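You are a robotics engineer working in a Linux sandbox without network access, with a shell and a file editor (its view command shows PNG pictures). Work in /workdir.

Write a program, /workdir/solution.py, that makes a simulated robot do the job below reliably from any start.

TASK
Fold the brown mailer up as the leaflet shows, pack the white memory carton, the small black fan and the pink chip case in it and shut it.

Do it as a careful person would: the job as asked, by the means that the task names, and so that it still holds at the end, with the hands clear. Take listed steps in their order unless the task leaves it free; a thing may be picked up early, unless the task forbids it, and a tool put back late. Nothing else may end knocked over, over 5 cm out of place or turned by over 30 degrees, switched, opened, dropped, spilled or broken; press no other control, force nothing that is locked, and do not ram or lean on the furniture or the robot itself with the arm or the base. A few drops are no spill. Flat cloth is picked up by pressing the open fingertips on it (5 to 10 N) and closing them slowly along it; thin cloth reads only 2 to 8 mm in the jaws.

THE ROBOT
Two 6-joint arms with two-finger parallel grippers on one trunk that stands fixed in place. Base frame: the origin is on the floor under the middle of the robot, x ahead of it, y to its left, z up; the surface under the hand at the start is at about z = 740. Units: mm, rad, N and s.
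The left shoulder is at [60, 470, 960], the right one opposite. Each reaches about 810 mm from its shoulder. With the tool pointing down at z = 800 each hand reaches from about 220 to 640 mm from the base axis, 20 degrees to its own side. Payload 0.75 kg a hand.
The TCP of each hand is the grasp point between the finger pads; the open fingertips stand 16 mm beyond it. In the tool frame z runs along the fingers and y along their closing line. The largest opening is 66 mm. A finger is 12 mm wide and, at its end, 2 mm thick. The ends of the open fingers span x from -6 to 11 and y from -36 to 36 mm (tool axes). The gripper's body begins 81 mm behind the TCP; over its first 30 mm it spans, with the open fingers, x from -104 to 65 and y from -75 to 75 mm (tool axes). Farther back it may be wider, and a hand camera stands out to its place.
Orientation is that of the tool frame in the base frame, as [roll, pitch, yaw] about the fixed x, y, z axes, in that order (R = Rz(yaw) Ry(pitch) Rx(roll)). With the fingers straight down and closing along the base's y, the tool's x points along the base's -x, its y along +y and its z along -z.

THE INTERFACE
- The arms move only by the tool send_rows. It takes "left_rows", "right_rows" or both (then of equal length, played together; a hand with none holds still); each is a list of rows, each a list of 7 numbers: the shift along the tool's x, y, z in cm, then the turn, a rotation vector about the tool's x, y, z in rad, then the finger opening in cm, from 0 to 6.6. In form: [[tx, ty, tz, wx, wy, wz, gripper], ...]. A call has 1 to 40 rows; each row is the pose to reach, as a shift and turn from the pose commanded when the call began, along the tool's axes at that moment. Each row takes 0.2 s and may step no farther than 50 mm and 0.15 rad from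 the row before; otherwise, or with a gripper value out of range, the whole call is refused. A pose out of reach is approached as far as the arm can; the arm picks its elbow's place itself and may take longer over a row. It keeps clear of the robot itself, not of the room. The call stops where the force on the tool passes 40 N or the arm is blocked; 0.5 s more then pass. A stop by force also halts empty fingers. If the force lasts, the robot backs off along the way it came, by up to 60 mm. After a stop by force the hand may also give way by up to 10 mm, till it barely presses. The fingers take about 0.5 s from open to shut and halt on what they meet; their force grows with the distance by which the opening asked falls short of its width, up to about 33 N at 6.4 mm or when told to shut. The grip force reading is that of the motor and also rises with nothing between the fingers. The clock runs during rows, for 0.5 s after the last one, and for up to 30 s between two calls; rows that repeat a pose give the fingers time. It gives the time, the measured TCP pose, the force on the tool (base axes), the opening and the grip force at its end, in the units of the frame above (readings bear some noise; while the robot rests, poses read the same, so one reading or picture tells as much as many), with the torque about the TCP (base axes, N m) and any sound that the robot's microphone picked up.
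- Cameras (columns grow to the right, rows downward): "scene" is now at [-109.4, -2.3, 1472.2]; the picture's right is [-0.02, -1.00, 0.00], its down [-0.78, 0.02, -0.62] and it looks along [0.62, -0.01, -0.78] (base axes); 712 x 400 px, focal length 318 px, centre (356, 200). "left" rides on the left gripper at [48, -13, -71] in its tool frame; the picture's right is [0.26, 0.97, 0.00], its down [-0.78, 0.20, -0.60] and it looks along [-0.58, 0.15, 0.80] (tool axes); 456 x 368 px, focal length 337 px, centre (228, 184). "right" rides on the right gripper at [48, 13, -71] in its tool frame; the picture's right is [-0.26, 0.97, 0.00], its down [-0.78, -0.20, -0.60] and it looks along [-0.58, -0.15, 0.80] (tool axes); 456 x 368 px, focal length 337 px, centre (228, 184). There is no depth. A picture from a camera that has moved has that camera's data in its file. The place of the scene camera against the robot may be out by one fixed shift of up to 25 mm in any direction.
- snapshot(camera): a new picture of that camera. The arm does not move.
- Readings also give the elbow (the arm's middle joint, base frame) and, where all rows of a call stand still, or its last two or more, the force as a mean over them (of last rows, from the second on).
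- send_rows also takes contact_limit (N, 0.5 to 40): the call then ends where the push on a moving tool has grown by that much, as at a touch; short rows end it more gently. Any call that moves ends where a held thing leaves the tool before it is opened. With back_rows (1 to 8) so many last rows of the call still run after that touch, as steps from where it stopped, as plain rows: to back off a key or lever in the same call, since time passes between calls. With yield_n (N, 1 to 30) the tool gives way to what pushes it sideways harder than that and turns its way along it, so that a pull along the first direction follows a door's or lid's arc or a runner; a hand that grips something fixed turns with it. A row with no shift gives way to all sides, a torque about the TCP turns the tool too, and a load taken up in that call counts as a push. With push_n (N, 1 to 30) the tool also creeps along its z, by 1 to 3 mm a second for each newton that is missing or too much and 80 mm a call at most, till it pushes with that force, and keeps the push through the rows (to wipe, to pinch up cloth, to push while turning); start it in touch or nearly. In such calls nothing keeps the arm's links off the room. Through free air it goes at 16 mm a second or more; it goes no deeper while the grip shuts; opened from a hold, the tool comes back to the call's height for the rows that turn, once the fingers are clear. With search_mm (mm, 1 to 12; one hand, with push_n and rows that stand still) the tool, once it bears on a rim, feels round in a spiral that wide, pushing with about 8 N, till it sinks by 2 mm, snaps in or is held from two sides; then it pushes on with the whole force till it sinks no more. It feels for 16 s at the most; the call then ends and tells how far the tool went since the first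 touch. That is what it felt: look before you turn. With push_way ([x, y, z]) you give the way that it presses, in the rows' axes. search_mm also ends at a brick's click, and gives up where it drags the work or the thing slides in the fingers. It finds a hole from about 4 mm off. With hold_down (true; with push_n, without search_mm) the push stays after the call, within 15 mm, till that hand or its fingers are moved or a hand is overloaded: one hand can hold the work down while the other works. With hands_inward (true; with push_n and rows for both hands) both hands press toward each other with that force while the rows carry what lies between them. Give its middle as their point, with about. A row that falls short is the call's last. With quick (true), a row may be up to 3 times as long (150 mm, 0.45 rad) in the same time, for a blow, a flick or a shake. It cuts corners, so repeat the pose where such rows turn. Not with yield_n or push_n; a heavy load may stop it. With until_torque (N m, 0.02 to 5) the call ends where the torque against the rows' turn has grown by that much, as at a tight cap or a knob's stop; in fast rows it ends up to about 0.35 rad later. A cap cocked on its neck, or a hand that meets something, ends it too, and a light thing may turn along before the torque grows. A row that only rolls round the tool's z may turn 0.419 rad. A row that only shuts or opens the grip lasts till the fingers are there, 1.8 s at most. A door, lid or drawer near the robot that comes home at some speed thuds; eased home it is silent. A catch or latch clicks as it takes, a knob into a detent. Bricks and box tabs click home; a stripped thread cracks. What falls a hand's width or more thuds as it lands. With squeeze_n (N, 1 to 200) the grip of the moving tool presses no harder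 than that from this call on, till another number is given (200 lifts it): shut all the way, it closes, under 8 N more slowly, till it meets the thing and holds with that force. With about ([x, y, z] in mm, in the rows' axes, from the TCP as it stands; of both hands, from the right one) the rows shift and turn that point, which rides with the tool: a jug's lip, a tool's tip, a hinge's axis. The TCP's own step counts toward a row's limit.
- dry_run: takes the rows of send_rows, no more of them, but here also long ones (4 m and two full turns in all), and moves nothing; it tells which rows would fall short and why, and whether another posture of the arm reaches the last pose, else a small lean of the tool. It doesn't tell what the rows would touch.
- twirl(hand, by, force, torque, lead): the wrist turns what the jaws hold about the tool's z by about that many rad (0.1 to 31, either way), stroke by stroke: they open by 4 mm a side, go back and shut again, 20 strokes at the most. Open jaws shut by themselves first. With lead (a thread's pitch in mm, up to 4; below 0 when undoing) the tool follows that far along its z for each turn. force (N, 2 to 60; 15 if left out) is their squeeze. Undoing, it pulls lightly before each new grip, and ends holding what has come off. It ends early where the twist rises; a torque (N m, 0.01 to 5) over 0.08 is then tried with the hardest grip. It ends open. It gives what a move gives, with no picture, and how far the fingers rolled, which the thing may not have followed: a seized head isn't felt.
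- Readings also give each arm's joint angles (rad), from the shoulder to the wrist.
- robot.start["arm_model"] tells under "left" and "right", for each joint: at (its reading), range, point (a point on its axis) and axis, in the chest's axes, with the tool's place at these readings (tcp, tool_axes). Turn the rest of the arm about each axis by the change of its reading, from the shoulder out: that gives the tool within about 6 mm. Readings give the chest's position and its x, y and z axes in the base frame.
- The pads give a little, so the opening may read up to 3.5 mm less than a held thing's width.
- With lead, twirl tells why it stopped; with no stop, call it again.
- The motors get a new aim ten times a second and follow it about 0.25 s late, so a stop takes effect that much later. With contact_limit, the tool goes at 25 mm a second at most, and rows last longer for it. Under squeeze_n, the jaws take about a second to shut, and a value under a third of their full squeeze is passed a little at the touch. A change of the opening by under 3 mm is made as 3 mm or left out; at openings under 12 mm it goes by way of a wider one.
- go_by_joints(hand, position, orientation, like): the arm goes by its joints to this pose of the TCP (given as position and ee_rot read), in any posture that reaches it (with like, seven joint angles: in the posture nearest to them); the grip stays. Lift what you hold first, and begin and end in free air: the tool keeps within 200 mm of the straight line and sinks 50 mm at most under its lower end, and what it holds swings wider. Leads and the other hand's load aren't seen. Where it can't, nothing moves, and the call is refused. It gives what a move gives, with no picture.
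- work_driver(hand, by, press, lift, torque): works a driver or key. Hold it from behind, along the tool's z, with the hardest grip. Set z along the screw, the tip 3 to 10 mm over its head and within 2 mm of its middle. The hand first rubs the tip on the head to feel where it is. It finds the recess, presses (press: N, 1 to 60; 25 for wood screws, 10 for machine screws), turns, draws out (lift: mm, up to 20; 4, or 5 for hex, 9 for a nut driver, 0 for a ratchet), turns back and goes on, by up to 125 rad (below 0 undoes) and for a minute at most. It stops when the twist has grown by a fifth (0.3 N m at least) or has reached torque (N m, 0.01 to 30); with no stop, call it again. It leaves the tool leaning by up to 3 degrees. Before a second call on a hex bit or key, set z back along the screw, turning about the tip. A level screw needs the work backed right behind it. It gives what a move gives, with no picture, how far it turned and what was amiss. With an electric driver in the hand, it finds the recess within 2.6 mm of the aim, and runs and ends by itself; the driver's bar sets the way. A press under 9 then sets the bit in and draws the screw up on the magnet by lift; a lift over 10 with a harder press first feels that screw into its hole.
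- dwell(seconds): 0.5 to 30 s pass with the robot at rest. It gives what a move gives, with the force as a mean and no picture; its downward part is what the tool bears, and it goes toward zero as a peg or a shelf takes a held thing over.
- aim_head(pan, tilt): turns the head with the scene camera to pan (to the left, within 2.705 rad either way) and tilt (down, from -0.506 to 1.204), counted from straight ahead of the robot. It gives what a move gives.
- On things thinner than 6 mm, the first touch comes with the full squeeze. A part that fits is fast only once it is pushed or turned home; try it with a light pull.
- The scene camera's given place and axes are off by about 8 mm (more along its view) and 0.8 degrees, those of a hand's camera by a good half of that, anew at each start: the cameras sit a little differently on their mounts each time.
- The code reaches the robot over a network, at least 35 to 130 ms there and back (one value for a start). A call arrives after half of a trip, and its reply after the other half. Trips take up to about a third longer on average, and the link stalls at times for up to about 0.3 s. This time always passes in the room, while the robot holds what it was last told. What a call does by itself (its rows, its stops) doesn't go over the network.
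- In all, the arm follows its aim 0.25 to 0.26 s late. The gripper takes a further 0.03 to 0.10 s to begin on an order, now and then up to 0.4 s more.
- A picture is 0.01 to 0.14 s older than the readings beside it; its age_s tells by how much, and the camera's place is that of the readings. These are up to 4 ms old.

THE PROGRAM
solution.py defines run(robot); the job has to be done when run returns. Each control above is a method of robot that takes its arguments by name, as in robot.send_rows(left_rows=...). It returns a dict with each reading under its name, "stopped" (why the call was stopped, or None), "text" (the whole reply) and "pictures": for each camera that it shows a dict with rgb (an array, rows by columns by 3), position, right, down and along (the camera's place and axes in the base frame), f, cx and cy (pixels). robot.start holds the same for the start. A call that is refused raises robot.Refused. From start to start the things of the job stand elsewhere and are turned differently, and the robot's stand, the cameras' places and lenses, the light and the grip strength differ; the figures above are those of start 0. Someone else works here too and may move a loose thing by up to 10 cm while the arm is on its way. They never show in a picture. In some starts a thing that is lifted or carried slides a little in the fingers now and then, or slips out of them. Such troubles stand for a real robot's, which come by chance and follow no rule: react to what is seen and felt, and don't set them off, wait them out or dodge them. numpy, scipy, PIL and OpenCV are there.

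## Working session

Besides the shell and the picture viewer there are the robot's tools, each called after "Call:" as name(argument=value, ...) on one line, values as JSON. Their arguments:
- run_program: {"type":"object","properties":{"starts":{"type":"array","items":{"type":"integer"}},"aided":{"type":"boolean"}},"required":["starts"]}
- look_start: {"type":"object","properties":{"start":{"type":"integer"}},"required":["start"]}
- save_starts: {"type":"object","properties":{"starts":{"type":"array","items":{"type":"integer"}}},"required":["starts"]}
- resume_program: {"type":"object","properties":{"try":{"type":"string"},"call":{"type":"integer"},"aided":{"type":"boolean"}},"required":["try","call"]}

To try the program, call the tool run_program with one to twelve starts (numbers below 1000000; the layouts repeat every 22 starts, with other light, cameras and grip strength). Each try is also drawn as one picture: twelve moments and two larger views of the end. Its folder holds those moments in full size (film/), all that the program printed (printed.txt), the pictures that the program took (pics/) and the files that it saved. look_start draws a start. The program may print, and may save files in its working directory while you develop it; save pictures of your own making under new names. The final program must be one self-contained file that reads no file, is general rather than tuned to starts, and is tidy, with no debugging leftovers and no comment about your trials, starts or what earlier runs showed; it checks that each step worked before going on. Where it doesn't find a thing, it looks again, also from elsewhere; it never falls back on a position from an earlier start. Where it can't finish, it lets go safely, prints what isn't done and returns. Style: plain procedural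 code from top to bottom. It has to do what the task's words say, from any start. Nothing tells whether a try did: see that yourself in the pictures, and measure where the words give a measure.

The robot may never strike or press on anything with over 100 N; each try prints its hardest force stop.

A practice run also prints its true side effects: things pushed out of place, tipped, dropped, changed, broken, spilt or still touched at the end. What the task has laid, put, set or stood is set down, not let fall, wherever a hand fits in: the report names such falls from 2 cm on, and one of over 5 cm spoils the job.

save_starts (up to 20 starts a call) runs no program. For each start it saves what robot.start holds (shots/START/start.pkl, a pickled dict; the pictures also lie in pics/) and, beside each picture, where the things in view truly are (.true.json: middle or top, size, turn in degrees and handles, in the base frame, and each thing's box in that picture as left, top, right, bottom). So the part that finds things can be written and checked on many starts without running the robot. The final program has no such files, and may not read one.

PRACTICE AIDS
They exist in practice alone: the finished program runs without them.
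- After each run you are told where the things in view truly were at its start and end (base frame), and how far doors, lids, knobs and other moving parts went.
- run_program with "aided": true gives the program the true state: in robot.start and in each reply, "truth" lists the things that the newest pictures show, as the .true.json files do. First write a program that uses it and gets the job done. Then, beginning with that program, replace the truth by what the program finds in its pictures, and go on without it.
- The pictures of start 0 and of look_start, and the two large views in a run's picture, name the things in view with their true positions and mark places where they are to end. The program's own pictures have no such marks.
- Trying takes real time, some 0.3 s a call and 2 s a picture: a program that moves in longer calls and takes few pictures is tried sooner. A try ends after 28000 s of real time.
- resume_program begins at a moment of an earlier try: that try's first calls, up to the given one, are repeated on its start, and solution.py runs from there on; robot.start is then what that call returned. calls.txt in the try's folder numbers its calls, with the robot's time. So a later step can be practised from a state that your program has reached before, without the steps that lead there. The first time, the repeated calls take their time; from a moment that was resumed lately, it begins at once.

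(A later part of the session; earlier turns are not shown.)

```bash
cd /workdir && cat dev/geo.py dev/vis0.py dev/mont.py dev/e10.py; cat dev/ident2.py; ./o 041; ./o 040
```

```text
# offline clearance / reach tool
import sys,pickle,itertools
exec(open('/workdir/src/a_core.py').read()); exec(open('/workdir/src/b_mailer.py').read())
from scipy.spatial import ConvexHull
np.set_printoptions(precision=1,suppress=True,linewidth=200)
connect(None,pickle.load(open('/workdir/shots/6/start.pkl','rb')))
def boxv(x,y,z): return list(itertools.product(x,y,z))
def parts(h,w):
    s=-1 if h=='left' else 1; P={}
    for n,k in (('f+',1),('f-',-1)):
        P[n]=[(x,k*(w/2+y),z) for xs,ys,z in (((-2,8),(0,2.5),16),((-27,24),(3,24),-46)) for x in xs for y in ys]
        P['c'+n]=boxv((-25,20),(k*(w/2+3),k*(w/2+25)),(-46,-81))
    P['body']=boxv((-34,24),(-75,75),(-78,-115)); P['motor']=boxv((-30,25),(-27,27),(-115,-215))
    P['cube']=boxv((20,63),(13*s-12,13*s+12),(-60,-86)); P['hous']=boxv((-104,-30),(-28,28),(-82,-138))
    return {k:np.array(v,float) for k,v in P.items()}
_c={}
def hulls(h,w):
    if (h,w) not in _c:
        r={}
        for k,v in parts(h,w).items():
            H=ConvexHull(v); pts=[]
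            for t in H.simplices:
                a,b,c=v[t]; n=int(max(np.linalg.norm(a-b),np.linalg.norm(a-c),np.linalg.norm(b-c))/7)+1
                pts+=[a+(b-a)*i/n+(c-a)*j/n for i in range(n+1) for j in range(n+1-i)]
            r[k]=(H.equations,np.unique(np.round(pts,0),axis=0),v,H.simplices)
        _c[h,w]=r
    return _c[h,w]
def sd(eq,p): return (p@eq[:,:3].T+eq[:,3]).max(1)
PP={}
for n,(_,_,_,o) in PANELS.items():
    o=np.array(o,np.float32); g=[(u,v) for u in np.arange(o[:,0].min(),o[:,0].max(),4) for v in np.arange(o[:,1].min(),o[:,1].max(),4) if cv2.pointPolygonTest(o,(float(u),float(v)),False)>0]
    for a,b in zip(o,np.roll(o,-1,0)): g+=[a+(b-a)*t for t in np.linspace(0,1,int(np.linalg.norm(b-a)/2)+2)]
    PP[n]=np.c_[np.array(g),np.full(len(g),1.3)]
def vs_box(h,M,w,A,lim=12):
    F=folded(A); I=inverse(M); out=[]
    for n in PP:
        p=apply(I@F[n],PP[n]); d,k=min((sd(e[0],p).min()-1.3,k) for k,e in hulls(h,w).items())
        if d<lim: out.append((round(d),k,n))
    return sorted(out)
def vs_hand(Ml,wl,Mr,wr):
    T=inverse(Ml)@Mr
    return min((round(sd(a[0],apply(T,b[1])).min()),ka,kb) for ka,a in hulls('left',wl).items() for kb,b in hulls('right',wr).items())
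def vs_room(h,M,w):
    p=np.vstack([apply(M,e[1]) for k,e in hulls(h,w).items() if k[0]!='f']); 
    return round(np.maximum(p[:,0]-180,p[:,2]-833).min()), round(p[:,2].min()-740)
def ik(h,M,q=None):
    best=None
    az=np.arctan2(M[1,3]-470*SIDES[h],M[0,3]-60)
    seeds=[q] if q is not None else [ARM[h]['q']+[0,.4,0,a,0,b] for a in (0,) for b in (0,1.2,-1.2)]
    for s in seeds:
        r=solve(h,M,np.array(s,float)); 
        if best is None or r[1]<best[1]-.1: best=r
    q,m=best; lo,hi=ARM[h]['range'].T; mg=np.minimum(q-lo,hi-q)
    return q,'miss%.0f'%m if m>.5 else 'ok q%d:%.2f'%(mg.argmin()+1,mg.min())
def BOX(x,y,yaw): return pose(turn(Z,yaw),[x,y,740])
def report(tag,B,A,lim=12,**H):
    s=tag
    for h,(M,w) in H.items(): s+=' | %s %s room%s %s'%(h[0],ik(h,B@M)[1],vs_room(h,B@M,w),str(vs_box(h,M,w,A,lim)).replace("'",''))
    if len(H)==2: s+=' | hh %s'%(vs_hand(*H['left'],*H['right']),)
    print(s.replace("'",''))
def draw(A,views=((180,50),(180,90),(90,5),(180,5)),size=300,**H):
    F=folded(A); polys=[(apply(F[n],np.c_[np.array(o),np.full(len(o),1.3)]),(90,150,200)) for n,(_,_,_,o) in PANELS.items()]
    for h,(M,w) in H.items():
        for k,e in hulls(h,w).items(): polys+=[(apply(M,e[2][t]),(200,120,120) if h=='left' else (120,200,120)) for t in e[3]]
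    ims=[]
    for az,el in views:
        d=-(turn(Z,az)@turn(Y,-el))[:,0]; r=unit(np.cross(d,Z)) if el<89 else turn(Z,az)[:,1]; dn=np.cross(d,r); im=np.full((size,size,3),255,np.uint8); s=size/520
        for p,c in sorted(polys,key=lambda pc:-(pc[0]@d).mean()):
            n=np.cross(p[1]-p[0],p[2]-p[0]); k=.55+.45*abs(unit(n+1e-9)@unit([.3,.5,.8])); q=(np.c_[(p-[30,0,80])@r,(p-[30,0,80])@dn]*s+size/2).round().astype(np.int32)
            cv2.fillPoly(im,[q],tuple(int(k*x) for x in c))
            if c[0]==90: cv2.polylines(im,[q],True,(0,0,0))
        ims.append(im)
    return np.hstack(ims)
def low_finger(R,w=66): return np.array([3,-np.sign(R[2,1])*w/2,16])
from scipy.ndimage import map_coordinates
from scipy.optimize import least_squares
CARD=2.6
HALF=[(-111,0),(-113,6),(-118,9.5),(-122,10.5),(-122,95.5),(-119,96),(-119,123),(-104,149.8),(-66,149.8),(-60.5,150),(-60.5,162.3),(-56.5,162.3),(-56.5,168),(-53.2,229.2),(-42,229.2),(-40,231.5),(-22,231.5),(-20,229.2),(20,229.2),(22,231.5),(40,231.5),(42,229.2),(53.2,229.2),(56.5,168),(56.5,162.3),(60.5,162.3),(60.5,150),(66,149.8),(104,149.8),(119,123),(119,96),(122,95.5),(123,88),(125.3,94),(129.2,104.6),(136,114),(144.8,123),(158,132.8),(172.4,141),(211.3,141),(229.5,88),(237,88),(237,82.5),(273,82.5),(283,79.7),(290.7,72.3),(293.7,61.5),(293.7,0)]
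OUTLINE=np.array(HALF+[(u,-v) for u,v in HALF[-2:0:-1]])
SLOTS=[np.array([(a,c),(b,c),(b,d),(a,d)]) for a,b in ((18.7,43.3),(-43.3,-18.7)) for c,d in ((89.4,93.9),(-93.9,-89.4))]
def rim_points():
    P=[];N=[]
    for poly in [OUTLINE]+SLOTS:
        for a,b in zip(poly,np.roll(poly,-1,0)):
            L=np.linalg.norm(b-a)
            if L<4 or (L<7 and poly is OUTLINE): continue
            n=max(1,int(L/4)); t=(b-a)/L
            for i in range(n): P.append(np.r_[a+(b-a)*(i+1)/(n+1),CARD]); N.append([-t[1],t[0],0])
    return np.array(P),np.array(N)
RIM,RIMN=rim_points()
def proj(C,p,P):
    q=(np.asarray(P,float)-C[:3,3])@C[:3,:3]
    return q[...,:2]/np.maximum(q[...,2:],1)*p['f']+[p['cx']-.5,p['cy']-.5]
def tint(p):
    if 'tint' not in p:
        im=cv2.GaussianBlur(p['rgb'].astype(np.float32),(0,0),.7)
        p['tint']=np.log((im[...,0]+12)/(im[...,2]+12)); p['light']=im.mean(2)
    return p['tint'],p['light']
def rim_match(p,C,rad):
    F,V=tint(p); H,W=F.shape
    uv=proj(C,p,RIM); tt=proj(C,p,RIM+np.cross(RIMN,[0,0,1]))-uv
    n=np.c_[-tt[:,1],tt[:,0]]; n/=np.linalg.norm(n,axis=1)[:,None]+1e-9
    n*=np.sign(((proj(C,p,RIM+RIMN)-uv)*n).sum(1))[:,None]
    s=np.arange(-rad,rad+.01,.5 if rad>6 else .25); X=uv[:,None]+s[None,:,None]*n[:,None]
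    f=lambda I,o: map_coordinates(I,[X[...,1]+o*n[:,None,1],X[...,0]+o*n[:,None,0]],order=1,mode='nearest')
    lim=.45*np.percentile(V[::4,::4],70)
    G=(f(F,-1)-f(F,1))*(f(V,2.5)>lim)*(f(V,-2.5)>lim)*(X[...,0]>2)*(X[...,0]<W-3)*(X[...,1]>2)*(X[...,1]<H-3)
    k=G.argmax(1); ok=(G.max(1)>.12)&(k>0)&(k<len(s)-1)
    return RIM[ok],(uv+s[k,None]*n)[ok],n[ok]
def upd(C,x): return C@T(rodr(x[:3]),x[3:6])
def rim_fit(p,C0):
    x=np.zeros(6)
    for rad in (45,30,20,10,5,3,2.5):
        P,uv,n=rim_match(p,upd(C0,x),rad)
        w=np.array([30,30,30,.1,.1,.1])*(rad/2 if rad>6 else .2)
        o=least_squares(lambda x:np.r_[((proj(upd(C0,x),p,P)-uv)*n).sum(1),x*w],x,loss='cauchy',f_scale=rad/5,x_scale=[.004]*3+[1]*3,max_nfev=12); x=o.x
    return upd(C0,x),(P,uv,n),np.median(np.abs(o.fun[:-6])),np.linalg.inv(o.jac.T@o.jac)
import cv2,numpy as np,sys,glob
# usage: mont.py run cam scale cols [names...]
run=sorted(glob.glob(f'/workdir/runs/{sys.argv[1]}*'))[0]; cam=sys.argv[2]; sc=float(sys.argv[3]); cols=int(sys.argv[4])
fs=sorted(glob.glob(f'{run}/pics/*_{cam}.png'))[1:]
if len(sys.argv)>5: fs=eval('fs['+sys.argv[5]+']') if ':' in sys.argv[5] else [fs[int(i)] for i in sys.argv[5].split(',')]
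ims=[]
for f in fs:
    im=cv2.imread(f)
    if 'scene' in f:
        x0,y0,x1,y1=map(int,(sys.argv[6] if len(sys.argv)>6 else '150,80,450,320').split(',')); im=im[y0:y1,x0:x1]
    else: im=im[::-1,::-1]
    im=(255*(im/255.)**0.7).astype(np.uint8)
    im=cv2.resize(im,None,fx=sc,fy=sc,interpolation=cv2.INTER_CUBIC if sc>1 else cv2.INTER_AREA)
    cv2.putText(im,f.split('/')[-1][:-4],(4,14),0,0.5,(0,255,255),1); ims.append(im)
H=max(i.shape[0] for i in ims);W=max(i.shape[1] for i in ims)
ims=[np.pad(i,((0,H-i.shape[0]),(0,W-i.shape[1]),(0,0))) for i in ims]
while len(ims)%cols: ims.append(np.zeros_like(ims[0]))
cv2.imwrite('/workdir/tmp/a.png',np.vstack([np.hstack(ims[i:i+cols]) for i in range(0,len(ims),cols)]))
def main(robot):
    offs(); sync(); h='left'
    R=lean(199,4,109); t=low_finger(R); n=turn(Z,199)[:,0]
    p=btip(h,t)*[1,1,0]; set_grip(h,24,squeeze_n=10,rest=3); st(h,'closed',low_finger(R,ARM[h]['width'])); mark('closed')
    t=low_finger(R,24); p=p+21*n
    Rf=lambda a: lean(199,min(25,4+1.5*a),109)
    def P(a):
        r=np.interp(a,[0,10,35,75],[p[0]-59,p[0]-59,140,140]); c,s=turn(Z,a)[:2,0]
        return bx(Rf(a),[59+r*c,np.interp(a,[0,10,35],[p[1],p[1],110]),p[2]+r*s],t)
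    for A in ((3,6,9),(12,15),(18,21),(24,27),(30,33),(36,39),(42,45)):
        move(h,[P(a) for a in A],step=5,rest=0); st(h,A[-1],low_finger(Rf(A[-1]),ARM[h]['width']))
        if DBG['A']['back wall']+DBG['A']['lid']<3: break
    mark('up'); snap()
exec(open('/workdir/dev/lib0.py').read());exec(open('/workdir/dev/vis0.py').read())
out=pickle.load(open('/workdir/tmp/ident.pkl','rb'))
def grav(K,q):
    M,P,X=K.fk(q,True)
    ms=[(1,.8,P[1]*.35+P[2]*.65),(2,.75,(P[2]+P[4])/2),(4,.12,P[4]*.7+P[5]*.3),(4,.25,P[5]),(5,.6,tf(M,[-10,0,-95]))]
    return np.array([sum(np.dot(np.cross((c-P[i])/1000,[0,0,-9.81*m]),X[i]) for k,m,c in ms if k>=i) for i in range(6)])
for (s,h),(rows,B) in out.items():
    st=pickle.load(open(f'/workdir/shots/{s}/start.pkl','rb')); K=Kin(st,h)
    rows=[r for r in rows if r['e']<.31 and len(r['m'][0])>75]
    for r in rows:
        r['qq']=K.ik(r['M'],r['q'])[0]; r['tau']=grav(K,r['qq']); r['sg']=np.sign(r['qq']-K.ik(r['cmd'],r['q'])[0])
    print(s,h,len(rows))
    for name in ('off',):
        def model(x,r):
            dq=x[:6]/57.3
            if name!='off': dq=dq+x[15:21]/57.3*r['tau']
            if name in('off+k+b','all'): dq=dq+x[21:27]/57.3*np.tanh(r['tau']/.03)
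            if name=='all': dq=dq+x[27:33]/57.3*r['sg']
            return T(rot([0,0,1],x[12]),[x[13],x[14],0])@K.fk(r['qq']+dq)@CAM[h]@T(rodr(x[6:9]/57.3),x[9:12])
        def res(x):
            o=[]
            for r in rows:
                P,uv,n=r['m']; o.append(((proj(inv(B)@model(x,r),r['p'],P[::3])-uv[::3])*n[::3]).sum(1))
            return np.concatenate(o+[x*np.r_[[.3]*6,[1]*3,[.3]*3,3,3,3,[.5]*18]])
        o=least_squares(res,np.zeros(33),loss='soft_l1',f_scale=1.,max_nfev=20); x=o.x
        tip=np.array([(model(x,r)@inv(CAM[h]))[:3,3]-(r['C']@inv(CAM[h]))[:3,3] for r in rows])
        print(name,'px',np.median(np.abs(o.fun)).round(2),'tip sd',tip.std(0),'off',x[:6],'cam',x[6:12],'k',x[15:21],'b',x[21:27],'fr',x[27:33])
        if name=='off' and (s,h)==(3,'right'):
            for r,t in zip(rows,tip): print(t,r['qq'],r['tau'],r['sg'],len(r['m'][0]),(r['M']-r['cmd'])[:3,3])
/workdir/runs/041_start6
32 95 l [ 75.5  50.1 151.5] g 3.0 30.7 F [ 13. -10.   2.] {tf: -2.0, llwi: 1.3, l: -20, bwa: 95} [0. 0. 1.] 0 0
33 100 l [ 69.7  50.4 148.3] g 2.2 31.3 F [10. -6.  6.] {tf: -1.5, llwi: 1.3, l: -33, bwa: 105} [0. 0. 1.] 0 0
34 free l [ 66.3  48.9 148.3] g 1.9 30.7 F [ 10. -10.   7.] {tf: -1.5, llwi: 1.3, l: -27, bwa: 95} [-20.  -3.   2.] 1 0
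35 130 l [ 29.5  48.  147. ] g 2.2 31.1 F [ 3. -5. 16.] {tf: -1.5, llwi: 1.3, l: -36, bwa: 115} [-20.  -3.   1.] 1 0
36 150 l [  3.7  47.5 132.1] g 2.6 30.8 F [ 0. -5. 17.] {llwi: 1.3, l: -57, rbe: -4.0, bwa: 139, lbe: -4.0} [-20.  -3.   1.] 1 0
37 160 l [  2.4  47.2 127.9] g 3.0 31.3 F [-3.  6. 29.] {tf: 1.0, llwi: 1.3, l: -62, rbe: -13, lbe: -13, bwa: 144} [-20.  -3.   1.] 1 0
38 dwelt l [ -4.2  47.3 111.5] g 3.0 31.2 F [-2. -2. 15.] {tf: 1.5, llwi: 1.2, l: -80, lbe: -69, rbe: -69, bwa: 160} [-19.  -3.   1.] 1 0
39 back l [ 77.3  48.9 149. ] g 1.9 30.6 F [-8.  9. -0.] {tf: 1.4, llwi: 1.2, l: -30, lbe: -33, bwa: 105, rbe: -33} [ 9. -0.  1.] 0 0
40 carried l [ 68.   49.2 149.8] g 1.9 31.0 F [-17.   3.  -1.] {tf: 1.4, llwi: 1.2, l: -28, rbe: -33, lbe: -33, bwa: 103} [-2. -2.  1.] 1 0
40 MARK carried
41 open l [ 68.7  50.5 149.1] g 65.9 0.0 F [-10.   2.  -1.] {llwi: 1.2, l: -33, tf: 1.4, rbe: -33, lbe: -33, bwa: 96} [-2. -2.  1.] 1 0
41 GIVEUP a place is out of reach of the left hand
/workdir/runs/040_start6
31 pinched l [126.2  50.   98.3] g 2.2 30.7 F [-2.  3.  3.] {tf: 1.4, llwi: 1.3, l: 81, bwa: 6} [0. 0. 1.] 0 0
31 MARK pinched
32 40 l [122.3  49.8 128.5] g 2.2 31.1 F [-5. 11. -5.] {tf: 1.4, llwi: 1.3, l: 45, bwa: 36} [0. 0. 2.] 0 0
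33 70 l [104.3  50.3 146.7] g 3.0 31.5 F [ 15. -12.  -2.] {tf: -2.5, llwi: 1.3, l: 12, bwa: 65} [0. 0. 1.] 0 0
34 90 l [ 82.2  50.3 151.8] g 3.0 30.9 F [ 14. -10.   2.] {tf: -2.2, llwi: 1.3, l: -14, bwa: 89} [0. 0. 1.] 0 0
35 100 l [ 70.5  50.1 150.8] g 3.0 30.8 F [13. -9.  2.] {tf: -1.8, llwi: 1.3, l: -25, bwa: 100} [0. 0. 1.] 0 0
36 110 l [ 59.3  50.3 148.7] g 3.0 30.7 F [11. -8.  3.] {tf: -1.7, llwi: 1.3, l: -33, bwa: 109} [0. 0. 1.] 0 0
37 120 l [ 49.1  50.  146.5] g 2.6 31.2 F [10. -7.  6.] {tf: -1.5, llwi: 1.3, l: -37, bwa: 116} [0. 0. 1.] 0 0
37 MARK 120
39 free l [ 46.6  48.5 147.3] g 1.9 31.4 F [ 7. -6.  4.] {tf: -1.5, llwi: 1.3, l: -37, bwa: 112} [-12.  -1.   1.] 0 0
40 130 l [ 40.8  48.6 144.7] g 1.9 31.0 F [ 5. -7. 11.] {tf: -1.5, llwi: 1.3, l: -42, bwa: 117} [-13.  -1.   1.] 0 0
41 140 l [ 31.4  48.6 135.8] g 1.9 30.9 F [ 3. -4. 10.] {tf: -1.5, llwi: 1.3, l: -57, bwa: 131} [-13.  -1.   1.] 0 0
42 148 l [ 26.8  48.3 130.7] g 1.9 31.3 F [ 4. -5. 13.] {tf: -1.5, llwi: 1.3, l: -64, bwa: 137, lbe: -2.1} [-13.  -1.   1.] 0 0
42 MARK 148
43 dwelt l [ 25.6  48.5 130.3] g 1.9 31.3 F [ 1. -1. 10.] {tf: -1.5, llwi: 1.2, l: -64, bwa: 138, lbe: -5.0} [-13.  -1.   1.] 0 0
45 back l [ 84.2  48.1 148.5] g 1.9 31.3 F [-8.  9.  2.] {tf: -1.5, llwi: 1.2, l: -17, rbe: -0.9, bwa: 86, lbe: -0.9} [-13.  -1.   1.] 0 0
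46 open l [ 85.9  49.7 145.8] g 65.9 0.0 F [-4.  5. -0.] {llwi: 1.2, l: -22, tf: -1.0, rbe: -0.9, bwa: 80, lbe: -0.9} [-12.  -1.   1.] 0 0
47 off l [121.4  47.5 242.8] g 65.9 0.1 F [-3.  3.  0.] {rbe: -0.9, llwi: 1.2, l: -23, bwa: 76} [-12.  -1.   1.] 0 0
47 MARK off
```

View /workdir/start0/pics/000_scene.png

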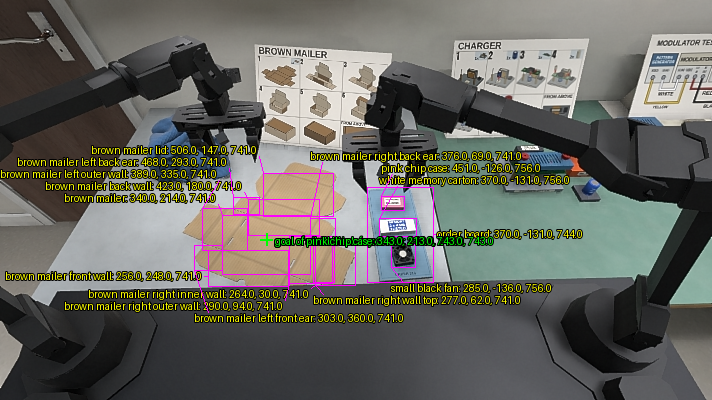

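```bash
cd /workdir && ls runs/041_start6 runs/041_start6/film runs/041_start6/pics | head -60; cat runs/041_start6/calls.txt | tail -8 | cut -c1-200; python3 -c "
import json
d=json.load(open('shots/6/pics/000_scene.true.json')) if 0 else None
import glob
print(glob.glob('shots/6/*'),glob.glob('shots/6/pics/*'))"
```

```text
runs/041_start6:
calls.txt
film
film.png
out.txt
printed.txt
solution.py
states.pkl

runs/041_start6/film:
00_48s.png
01_48s.png
02_55s.png
03_55s.png
04_62s.png
05_62s.png
06_74s.png
07_74s.png
08_79s.png
09_79s.png
10_79s.png
11_79s.png
34 58.5 s send_rows
35 60.3 s send_rows
36 61.9 s send_rows
37 63.2 s send_rows
38 73.8 s dwell
39 76.1 s send_rows
40 78.1 s send_rows
41 79.5 s send_rows
['shots/6/start.pkl', 'shots/6/pics'] ['shots/6/pics/000_scene.png', 'shots/6/pics/000_left.json', 'shots/6/pics/000_left.png', 'shots/6/pics/000_scene.json', 'shots/6/pics/000_scene.true.json', 'shots/6/pics/000_right.true.json', 'shots/6/pics/000_right.png', 'shots/6/pics/000_left.true.json', 'shots/6/pics/000_right.json']ls: cannot access 'runs/041_start6/pics': No such file or directory
```

View /workdir/runs/041_start6/film.png

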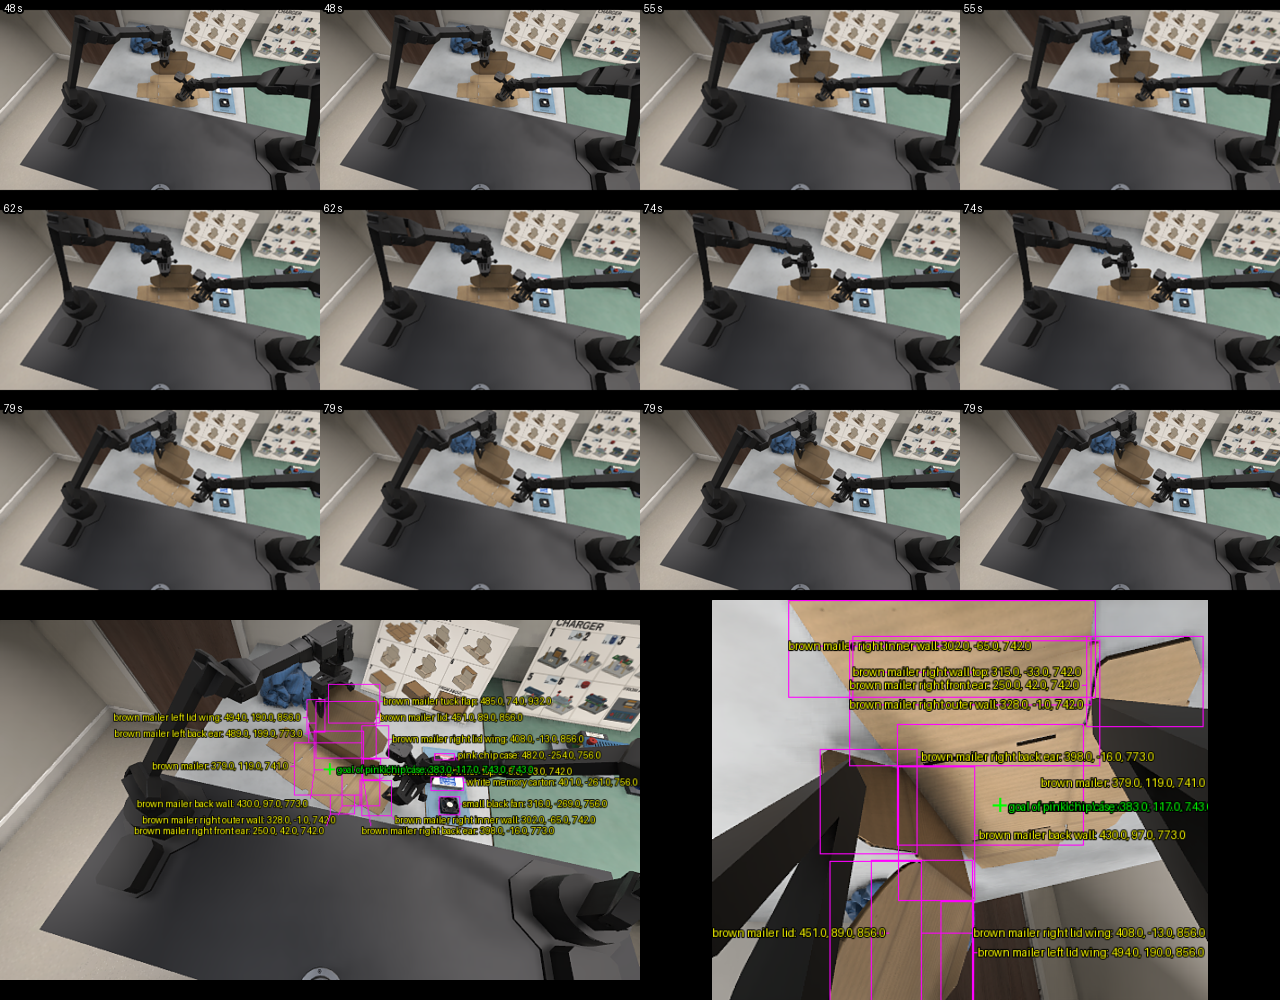

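```bash
cd /workdir && for i in 2 3 4 5 6; do echo "== e$i"; cat dev/e$i.py; done | cut -c1-250; grep -l "fwa: 14" runs/*/out.txt; grep -l "front wall': 14" runs/*/out.txt; ls runs | tr '\n' ' '
```

```text
== e2
def run(robot):
    b=Bot(robot); K={h:Kin(robot.start,h) for h in HANDS}
    B=true_box(robot.start['truth'])
    D=np.diag([-1.,1,-1]); rng=np.random.default_rng(1)
    park={'left':T(D,[300,400,1030]),'right':T(D,[300,-400,1030])}
    b.go(**park); b.snap('scene')
    for h,sg in (('left',1),('right',-1)):
        n=0
        while n<26:
            az=rng.uniform(-180,180); tilt=rng.uniform(0,55)
            R=rot([-np.sin(np.radians(az)),np.cos(np.radians(az)),0],-tilt)@rot([0,0,1],-sg*40+rng.uniform(-100,100))@D
            G=T(R,tf(B,[rng.uniform(-120,200),rng.uniform(-220,220),rng.uniform(70,160)]))
            C=G@CAM[h]
            if C[2,2]>-0.55: continue
            hit=tf(inv(B),C[:3,3]-C[:3,2]*(C[2,3]-740)/C[2,2])
            if abs(hit[0]-20)>100 or not 60<abs(hit[1])<150: continue
            q,e=K[h].ik(G)
            if e>1 or q[4]<0.35 or q[2]<0.4 or abs(q[5])>2.5 or abs(q[3])>1.3 or tf(G,[0,0,-120])[0]<270: continue
            if np.linalg.norm(Ro.from_matrix(b.cmd[h][:3,:3].T@R).as_rotvec())>1.6: continue
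            b.go(**{h:G},rest=2,step=45,astep=.14); b.snap(h); n+=1
        b.go(**{h:park[h]})
    b.save()
== e3
def run(robot):
    b=Bot2(robot)
    RR=lean(90,15)
    put(b,'left',lean(-90,10,90),[0,240,100],g=6)
    put(b,'right',RR,[0,-30,100],g=0)
    z=land(b,'right',RR,[0,-30,4],over=5); put(b,'right',RR,[0,-30,z-4]); b.st('right')
    for tilt,sq in ((5,3),(5,6),(5,0),(10,0)):
        print('---',tilt,sq,file=b.out); g0=6.6
        RL=lean(-90,tilt,90); sg=-np.sign(RL[2,1]); b.t['left']=(3,sg*g0*5,16)
        dv=tf(inv(b.B),[t for t in b.r['truth'] if t['name']=='brown mailer'][0]['centre'])[1]
        put(b,'left',RL,[0,236,40],g=g0,opt=dict(squeeze_n=200))
        z=land(b,'left',RL,[0,233+dv,0],over=1)
        put(b,'left',RL,[0,233+dv,z+4]); b.st('left')
        if sq: b.go(gl=0,opt=dict(squeeze_n=sq),rest=6)
        else: b.go(gl=4.2)
        b.st('left');b.snap('left')
        for v,z in ((2,5),(4,9),(5,13),(6,17),(7,21),(9,30)):
            put(b,'left',RL,[0,233+dv-v,z],g=None if sq else 3.6); b.st('left',(v,z))
        b.snap('left');b.snap('scene'); b.st('left')
        if max(angles(b.r['truth']).values())>3:
            for v,z in ((12,40),(20,55),(40,70),(60,75),(80,75),(100,75),(120,75)):
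                put(b,'left',RL,[0,233+dv-v,z]); b.st('left',(v,z))
            b.snap('left');b.snap('scene')
            put(b,'left',RL,[0,250,120],g=g0); b.st('left')
            for i in range(2):
                b.rec('dwell',robot.dwell(seconds=10)); b.st('left')
            b.snap('scene');b.st('left')
            break
        put(b,'left',RL,[0,250,60],g=g0); b.st('left')
    b.save()
== e4
def run(robot):
    b=Bot2(robot); Z=np.array([0,0,1.])
    hold(b,'right',lean(90,20),[35,-40])
    b.snap('scene')
    R=scoop(b,'left',[-122,55],0,-90,63); b.snap('scene')
    p=b.tip('left'); put(b,'left',R,p+[-10,0,0],g=6.6,opt=dict(squeeze_n=200)); b.st('left','open')
    put(b,'left',R,[-135,55,70]); put(b,'left',R,[-135,55,10],fix=2); b.st('left','low')
    for a in (60,90,110,130,150,170):
        path=[at(R,[-59-52*np.cos(np.radians(x))-2*np.sin(np.radians(x)),55,1+52*np.sin(np.radians(x))-2*np.cos(np.radians(x))],b.t['left']) for x in range(20 if a==60 else 40,a+1,10)]
        b.mv('left',path,fix=2,step=15); b.st('left',a); b.snap('scene')
        b.mv('left',path[::-1]+[at(R,[-125,55,40],b.t['left'])],step=20); b.st('left','back')
        if a==110:
            b.snap('left')
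    b.snap('scene')
    b.save()
== e5
def run(robot):
    b=Bot2(robot); Z=np.array([0,0,1.]); import re
    def dry(**P):
        rows={}
        for h in P:
            I=inv(b.cmd[h]); rows[h+'_rows']=[[float(x) for x in np.r_[(I@M)[:3,3]/10,Ro.from_matrix((I@M)[:3,:3]).as_rotvec(),b.g[h]]] for M in P[h]]
        return robot.dry_run(**rows)
    b.go(right=T(DOWN,[350,-350,1000]),left=T(DOWN,[380,150,950]))
    first=True
    for yaw in (0,-45,-90,45,90):
      for az,tilt in ((0,0),(0,20),(0,40),(180,20),(-90,30)):
        o=[]
        for z in (740,800):
            R=rot(rot([0,0,1],az)[:,1],-tilt)@rot([0,0,1],yaw)@DOWN
            r=dry(left=[at(R,[400-6*i,150,z]) for i in range(40)])
            if first: print(r.keys(),r['text'][:600],file=b.out); first=False
            m=re.search(r'row (\d+)',r['text']); o.append((400-6*(int(m.group(1))-1),'body' if 'body' in r['text'] else r['text'][:150]) if m else None)
        print(yaw,az,tilt,o,file=b.out,flush=True)
    for yl,yr,tl in ((0,0,0),(0,0,20),(0,0,40),(-90,90,0),(-90,90,20),(-90,0,0)):
        RL=rot([1,0,0],-tl)@rot([0,0,1],yl)@DOWN; RR=rot([1,0,0],tl)@rot([0,0,1],yr)@DOWN
        b.go(left=at(RL,[360,130,850]),right=at(RR,[360,-130,850]))
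        r=dry(left=[at(RL,[360,130-4*i,850]) for i in range(40)],right=[at(RR,[360,-130+4*i,850]) for i in range(40)])
        m=re.search(r'row (\d+)',r['text']); print('pair',yl,yr,tl,260-8*(int(m.group(1))-1) if m else None,r['text'][:200],file=b.out,flush=True)
    b.go(right=T(DOWN,[350,-350,1000]),left=T(DOWN,[380,150,950])); b.snap('scene')
    R=lean(0,0); b.t['left']=(3,0,16)
    put(b,'left',R,[0,30,100],g=6.6)
    z=land(b,'left',R,[0,30,3],over=4); b.st('left')
    for u,v,a in ((15,30,0),(30,30,0),(45,30,-6),(60,30,-13),(60,50,-13),(60,50,-25)):
        put(b,'left',lean(a,0),[u,v,z],step=8); b.st('left',(u,v,a))
    put(b,'left',lean(a,0),[u,v,60]); b.st('left')
    b.save()
== e6
def run(robot):
    b=Bot2(robot)
    b.go(right=T(DOWN,[300,-300,1000]),left=T(DOWN,[380,150,950]))
    drag(b,'left',400,70,0)
    put(b,'left',lean(0,0),[-60,90,140])
    hold(b,'right',lean(90,30),[10,-70])
    boxnow(b)
    R=scoop(b,'left',[-122,45],0,-90,63); b.snap('scene')
    p=b.tip('left'); put(b,'left',R,p+[-10,0,0],g=6.6,opt=dict(squeeze_n=200)); b.st('left','open')
    put(b,'left',R,[-135,55,70]); put(b,'left',R,[-135,55,10],fix=2); b.st('left','low')
    b.save()
runs/025_start6/out.txt
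runs/026_start6/out.txt
002_start0 003_start0 004_start0 005_start3 005_start6 006_start6 007_start6 008_start6 009_start6 010_start6 011_start6 012_start6 013_start6 014_start6 015_start6 016_start6 017_start6 018_start6 019_start6 020_start6 021_start6 022_start6 023_start6 024_start6 025_start6 026_start6 027_start6 028_start6 029_start6 030_start6 031_start6 032_start6 033_start6 034_start6 035_start6 036_start6 037_start6 038_start6 039_start6 040_start6 041_start6 
```

```bash
cd /workdir && for r in 020 021 022 023 024 025 026; do echo "== $r"; sed -n '/^def main/,/^import base64/p' runs/${r}_start6/solution.py | cut -c1-220 | grep -v "^import"; W=170 ./o $r | tail -n +2 | head -14; done | head -150
```

```text
== 020
def main(robot):
    h='left'
    for tilt,sq,k in ((4,3,1.),(4,3,2.),(4,5,1.)):
        sync(); say('---',tilt,sq,k)
        R=lean(0,tilt,-90); t=low_finger(R); n=X; e=np.array([-123.5,30,0])
        press(h,R,e,1,66,t,high=45)
        ready(h,Z); st(h,'ready',t)
        set_grip(h,0,squeeze_n=sq,rest=2); st(h,'closed',t)
        p=btip(h,t)
        for z in (4,8,12,16,22,30):
            move(h,bx(R,p+Z*z+n*(min(z,10)*k+z*z/120),t),push=bv(n*4),rest=0); st(h,z,low_finger(R,ARM[h]['width']))
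            if z>7 and DBG['A'].get('front wall',0)<2: break
        if DBG['A'].get('front wall',0)>4: mark('ok'); break
        move(h,bx(R,e+Z*45-n*10,t),grip=66,squeeze_n=200)
    else: return
    snap()
    move(h,bx(R,btip(h)-X*5+Z*0),grip=66,squeeze_n=200); st(h,'open')
    move(h,bx(R,[-135,30,75],t)); move(h,bx(R,[-135,30,12],t)); st(h,'low')
    for a in (60,90,110,130,150,170):
        path=[bx(R,[-59-50*np.cos(np.radians(x))-2*np.sin(np.radians(x)),30,1+50*np.sin(np.radians(x))-2*np.cos(np.radians(x))],t) for x in range(10 if a==60 else 30,a+1,10)]
        move(h,path,step=15); st(h,a,t)
        move(h,path[::-1]+[bx(R,[-125,30,30],t)],step=20); st(h,'back',t)
    snap()

14 --- 4 3 1.0
17 pressed l [-123.5   29.7    0.2] g 65.9 0.1 F [-2.  4.  4.] {} [0. 0. 1.] 0 0
18 ready l [-123.8   29.4    0.1] g 65.9 0.1 F [ 1. -3. -5.] {} [0. 0. 1.] 0 0
19 closed l [-129.4   29.5    1.2] g 47.7 2.1 F [-3. -1. -3.] {fwa: 1.1} [ 1. -0.  1.] 0 0
20 4 l [-119.3   30.3    2.6] g 48.5 3.5 F [-4. -5. -7.] {fwa: 1.8} [ 1. -0.  1.] -1 0
21 8 l [-117.3   31.8    4.5] g 48.8 4.1 F [-8.  2. -5.] {fwa: 3.6} [3. 1. 1.] -1 0
22 12 l [-115.6   32.4    7.5] g 48.8 4.4 F [-11.   3.  -7.] {fwa: 6} [4. 0. 1.] -2 0
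23 16 l [-115.    32.4   11.1] g 48.8 4.6 F [-10.   2.  -8.] {fwa: 9} [4. 0. 1.] -2 0
24 22 l [-94.   30.2  25.8] g 38.5 0.1 F [ 0. -3. -4.] {} [4. 0. 1.] -2 0
25 --- 4 3 2.0
28 pressed l [-123.8   30.9   -0.3] g 65.9 0.2 F [-2.  5.  7.] {} [0. 0. 1.] 0 0
29 ready l [-124.2   30.9   -0.3] g 65.9 0.0 F [ 3. -6. -5.] {} [0. 0. 1.] 0 0
30 closed l [-130.5   30.5    0.7] g 46.6 2.6 F [-2. -4. -4.] {fwa: 1.1} [0. 0. 1.] 0 0
31 4 l [-120.2   30.6    1.7] g 47.4 4.8 F [-10.   1.  -6.] {fwa: 1.5} [ 1. -0.  1.] 0 0
== 021
def main(robot):
    h='left'; sync()
    move(h,bx(lean(0,0,45),[-90,120,140]))
    R=scoop(h,[-122,30],0,90,63,top=52); snap()
    if DBG['A'].get('front wall',0)<10: return
    sync(); t=low_finger(R,ARM[h]['width']); p=btip(h,t)
    move(h,bx(R,p+[8,0,8],t),push=bv(X*6)); st(h,'more',t); mark('up')
    move(h,bx(R,[-135,30,55],t)); st(h,'off',t); R=lean(0,0,90)
    place(h,bx(R,[-130,30,8]),grip=0,squeeze_n=200); st(h,'low')
    for a in (60,90,110,130,150,170,185):
        sync()
        path=[bx(R,arc([-59,30],X,48,x,4)) for x in range(10 if a==60 else 20,a+1,5)]
        move(h,path,step=15); st(h,a)
        move(h,path[::-3]+[bx(R,[-125,30,20])],step=20); st(h,'back')
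    snap()

17 pressed l [-124.8   30.    -0.1] g 65.9 0.2 F [-1. -1.  3.] {} [0. 0. 1.] 0 0
19 closed l [-133.6   30.2    0.3] g 37.4 3.4 F [-5.  0. -4.] {fwa: 1.0} [ 1. -0.  1.] -1 0
20 raised l [-70.3  32.4  52.9] g 18.5 0.0 F [-0. -1. -4.] {fwa: 7} [6. 0. 1.] -3 0
== 022
def main(robot):
    h='left'; sync()
    R=lean(0,15,90); t=low_finger(R,20)
    move(h,bx(R,[-132,30,50],t),grip=20,squeeze_n=200)
    place(h,bx(R,[-127,30,1.5],t)); st(h,'low',t)
    move(h,[bx(R,p,t) for p in ([-114,30,1.5],[-108,30,6],[-100,30,16],[-92,30,26],[-85,30,32])],step=6); st(h,'in',t)
    move(h,[bx(R,p,t) for p in ([-100,30,20],[-130,30,10])]); st(h,'out',t); mark('up')
    R=lean(0,10,90); t=np.array([3,0,16.])
    move(h,bx(R,[-135,30,12]),grip=0);
    for a in (60,90,110,130,150,170,185):
        sync()
        path=[bx(R,arc([-59,30],X,46,x,4)) for x in range(5 if a==60 else 20,a+1,5)]
        move(h,path,step=15); st(h,a)
        move(h,path[::-3]+[bx(R,[-125,30,20])],step=20); st(h,'back')
    snap()

21 GIVEUP a place is out of reach of the left hand
== 023
def main(robot):
    h='left'; sync()
    R=lean(-15,12,70); t=low_finger(R,20)
    move(h,bx(R,[-132,30,50],t),grip=20,squeeze_n=200)
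    place(h,bx(R,[-127,30,1.5],t)); st(h,'low',t)
    move(h,[bx(R,p,t) for p in ([-114,30,1.5],[-108,30,6],[-100,30,16],[-92,30,26],[-85,30,32])],step=6); st(h,'in',t)
    move(h,[bx(R,p,t) for p in ([-100,30,20],[-130,30,10])]); st(h,'out',t); mark('up')
    R=lean(-15,12,70); t=np.array([3,0,16.])
    move(h,bx(R,[-135,30,12]),grip=0);
    for a in (60,90,110,130,150,170,185):
        sync()
        path=[bx(R,arc([-59,30],X,46,x,4)) for x in range(5 if a==60 else 20,a+1,5)]
        move(h,path,step=15); st(h,a)
        move(h,path[::-3]+[bx(R,[-125,30,20])],step=20); st(h,'back')
    snap()

25 low l [-126.7   30.4    2.3] g 19.6 0.0 F [-1.  6.  3.] {fwa: 4.2} [0. 0. 1.] 0 0
26 in l [-102.4   33.4   22.2] g 21.5 6.4 F [-13.   5.  -4.] {fwa: 25} [11. -1.  1.] -4 0
27 out l [-129.3   31.6    9.2] g 19.6 0.0 F [ 3. -7. -4.] {fwa: 8} [11. -1.  1.] -4 0
27 MARK up
29 60 l [-101.2   33.8   29.3] g 0.0 23.5 F [-14.   7.  -2.] {fwa: 33} [10. -2.  1.] -4 0
30 back l [-123.3   31.6   17.1] g 0.0 24.2 F [ 4. -7. -6.] {fwa: 12} [11. -3.  1.] -5 0
31 90 l [-63.7  31.   44.3] g 0.0 23.9 F [-5.  5.  2.] {fwa: 9, lowa: 0.7} [ 4. -1.  1.] -2 0
32 back l [-124.    31.3   17.3] g 0.0 24.2 F [ 5. -7. -5.] {fwa: 9, lowa: 0.7} [4. 0. 1.] -2 0
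33 110 l [-48.3  30.7  43.1] g 0.0 24.7 F [-6.  5.  1.] {fwa: 9} [0. 0. 1.] 0 0
34 back l [-124.5   31.1   17.4] g 0.0 24.0 F [ 4. -6. -5.] {fwa: 9} [0. 0. 1.] 0 0
35 130 l [-33.2  30.4  37. ] g 0.0 24.5 F [-6.  7.  2.] {fwa: 9} [0. 0. 1.] 0 0
36 back l [-123.7   31.    17.2] g 0.0 24.4 F [ 6. -7. -5.] {fwa: 9} [0. 0. 1.] 0 0
37 150 l [-22.   30.   25.1] g 0.0 24.4 F [-6.  6.  2.] {fwa: 9} [-1. -0.  1.] 0 0
38 back l [-124.3   31.2   17.1] g 0.0 23.9 F [ 5. -8. -5.] {fwa: 9} [-1. -0.  1.] 0 0
== 024
def main(robot):
    h='left'; sync()
    R=lean(-10,8,80); t=low_finger(R,66)-Z*5
    move(h,bx(R,[-135,20,80],t),grip=66,squeeze_n=200)
    def r(x): return np.interp(x,[0,60,100,190],[58,58,54,54])
    for a in (45,70,90,110,130,150,170,185):
        sync(); a0=DBG['A']['front wall']
        if a0>45: t=low_finger(R,66)-Z*2
        place(h,bx(R,arc([-59,20],X,63,a0,1.3)-X*6,t),tolerance=2)
        path=[bx(R,arc([-59,20],X,r(x),x,1.3),t) for x in np.arange(a,a0,-5)[::-1]]
        move(h,path,step=15); st(h,a,t)
        move(h,path[::-2]+[bx(R,arc([-59,20],X,63,a0,1.3)-X*10,t)],step=20); st(h,'back',t)
        if a==45 and DBG['A']['front wall']<11: break
    snap()

31 45 l [-113.4   20.7   32.7] g 65.9 2.0 F [-7.  2. -7.] {fwa: 31} [0. 0. 1.] 0 0
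32 back l [-130.8   19.6   10.9] g 65.5 0.0 F [ 4. -7. -3.] {fwa: 12} [0. 0. 1.] 0 0
34 70 l [-89.4  16.9  52.2] g 65.9 1.4 F [-11.   8.   3.] {fwa: 62} [0. 0. 1.] 0 0
35 back l [-131.2   20.2   13.1] g 65.5 0.0 F [ 4. -7. -4.] {fwa: 29} [0. 0. 1.] 0 0
38 90 l [-66.9  17.4  56.1] g 65.9 0.9 F [-10.   7.   2.] {fwa: 84} [0. 0. 1.] 0 0
39 back l [-124.    20.2   29.5] g 65.5 0.2 F [ 4. -8. -4.] {fwa: 41} [0. 0. 1.] 0 0
41 110 l [-52.9  16.9  53.9] g 65.9 1.3 F [-17.  13.  10.] {fwa: 99} [0. 0. 1.] 0 0
42 back l [-116.4   20.3   40.4] g 65.5 0.0 F [ 5. -8. -4.] {fwa: 50} [0. 0. 1.] 0 0
45 130 l [-26.   19.7  44.6] g 65.5 0.0 F [-7.  8.  0.] {fwa: 50} [0. 0. 1.] 0 0
46 back l [-109.5   20.6   49.5] g 65.5 0.1 F [ 5. -8. -4.] {fwa: 46} [0. 0. 1.] 0 0
48 STOP stopped in row 18 (left hand): the force on the tool passed its limit at 40 N (the readings are from after the stop); the commanded pose is now the measured one [
48 150 l [-43.2  16.2  55. ] g 65.9 0.2 F [ 5. -7.  6.] {fwa: 102} [ 5. -3.  1.] -2 0 stopped in row 18 (left hand): the force on the tool passed its limit at 40 N (the r
49 back l [-113.2   20.6   45.8] g 65.5 0.0 F [ 5. -7. -4.] {fwa: 55} [ 42. -14.   1.] -16 0
52 170 l [-8.8 19.1 12.6] g 65.9 1.2 F [-11.   6.   4.] {fwa: 77, rfe: -1.4} [ 43. -17.   1.] -20 0
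== 025
def main(robot):
    h='left'; sync()
    move('right',pose(np.eye(3),Z*40)@tool('right')); sync()
    press('right',lean(80,35,90),[55,-40,2.6],22,66,high=40); sync()
    R=lean(-10,8,80); t=low_finger(R,20)-Z*5; v=55
    move(h,bx(R,[-135,v,50],t),grip=20,squeeze_n=200)
    def r(x): return np.interp(x,[0,60,100,150,190],[58,58,50,44,44])
    for a,dw in ((100,0),(100,15),(125,0),(150,0),(170,0),(185,0),(185,10)):
        sync(); a0=DBG['A']['front wall']
        if a0>45: t=low_finger(R,20)-Z*2
        place(h,bx(R,arc([-59,v],X,min(63,r(a0)+5),a0,1.3)-X*8,t),tolerance=2)
```

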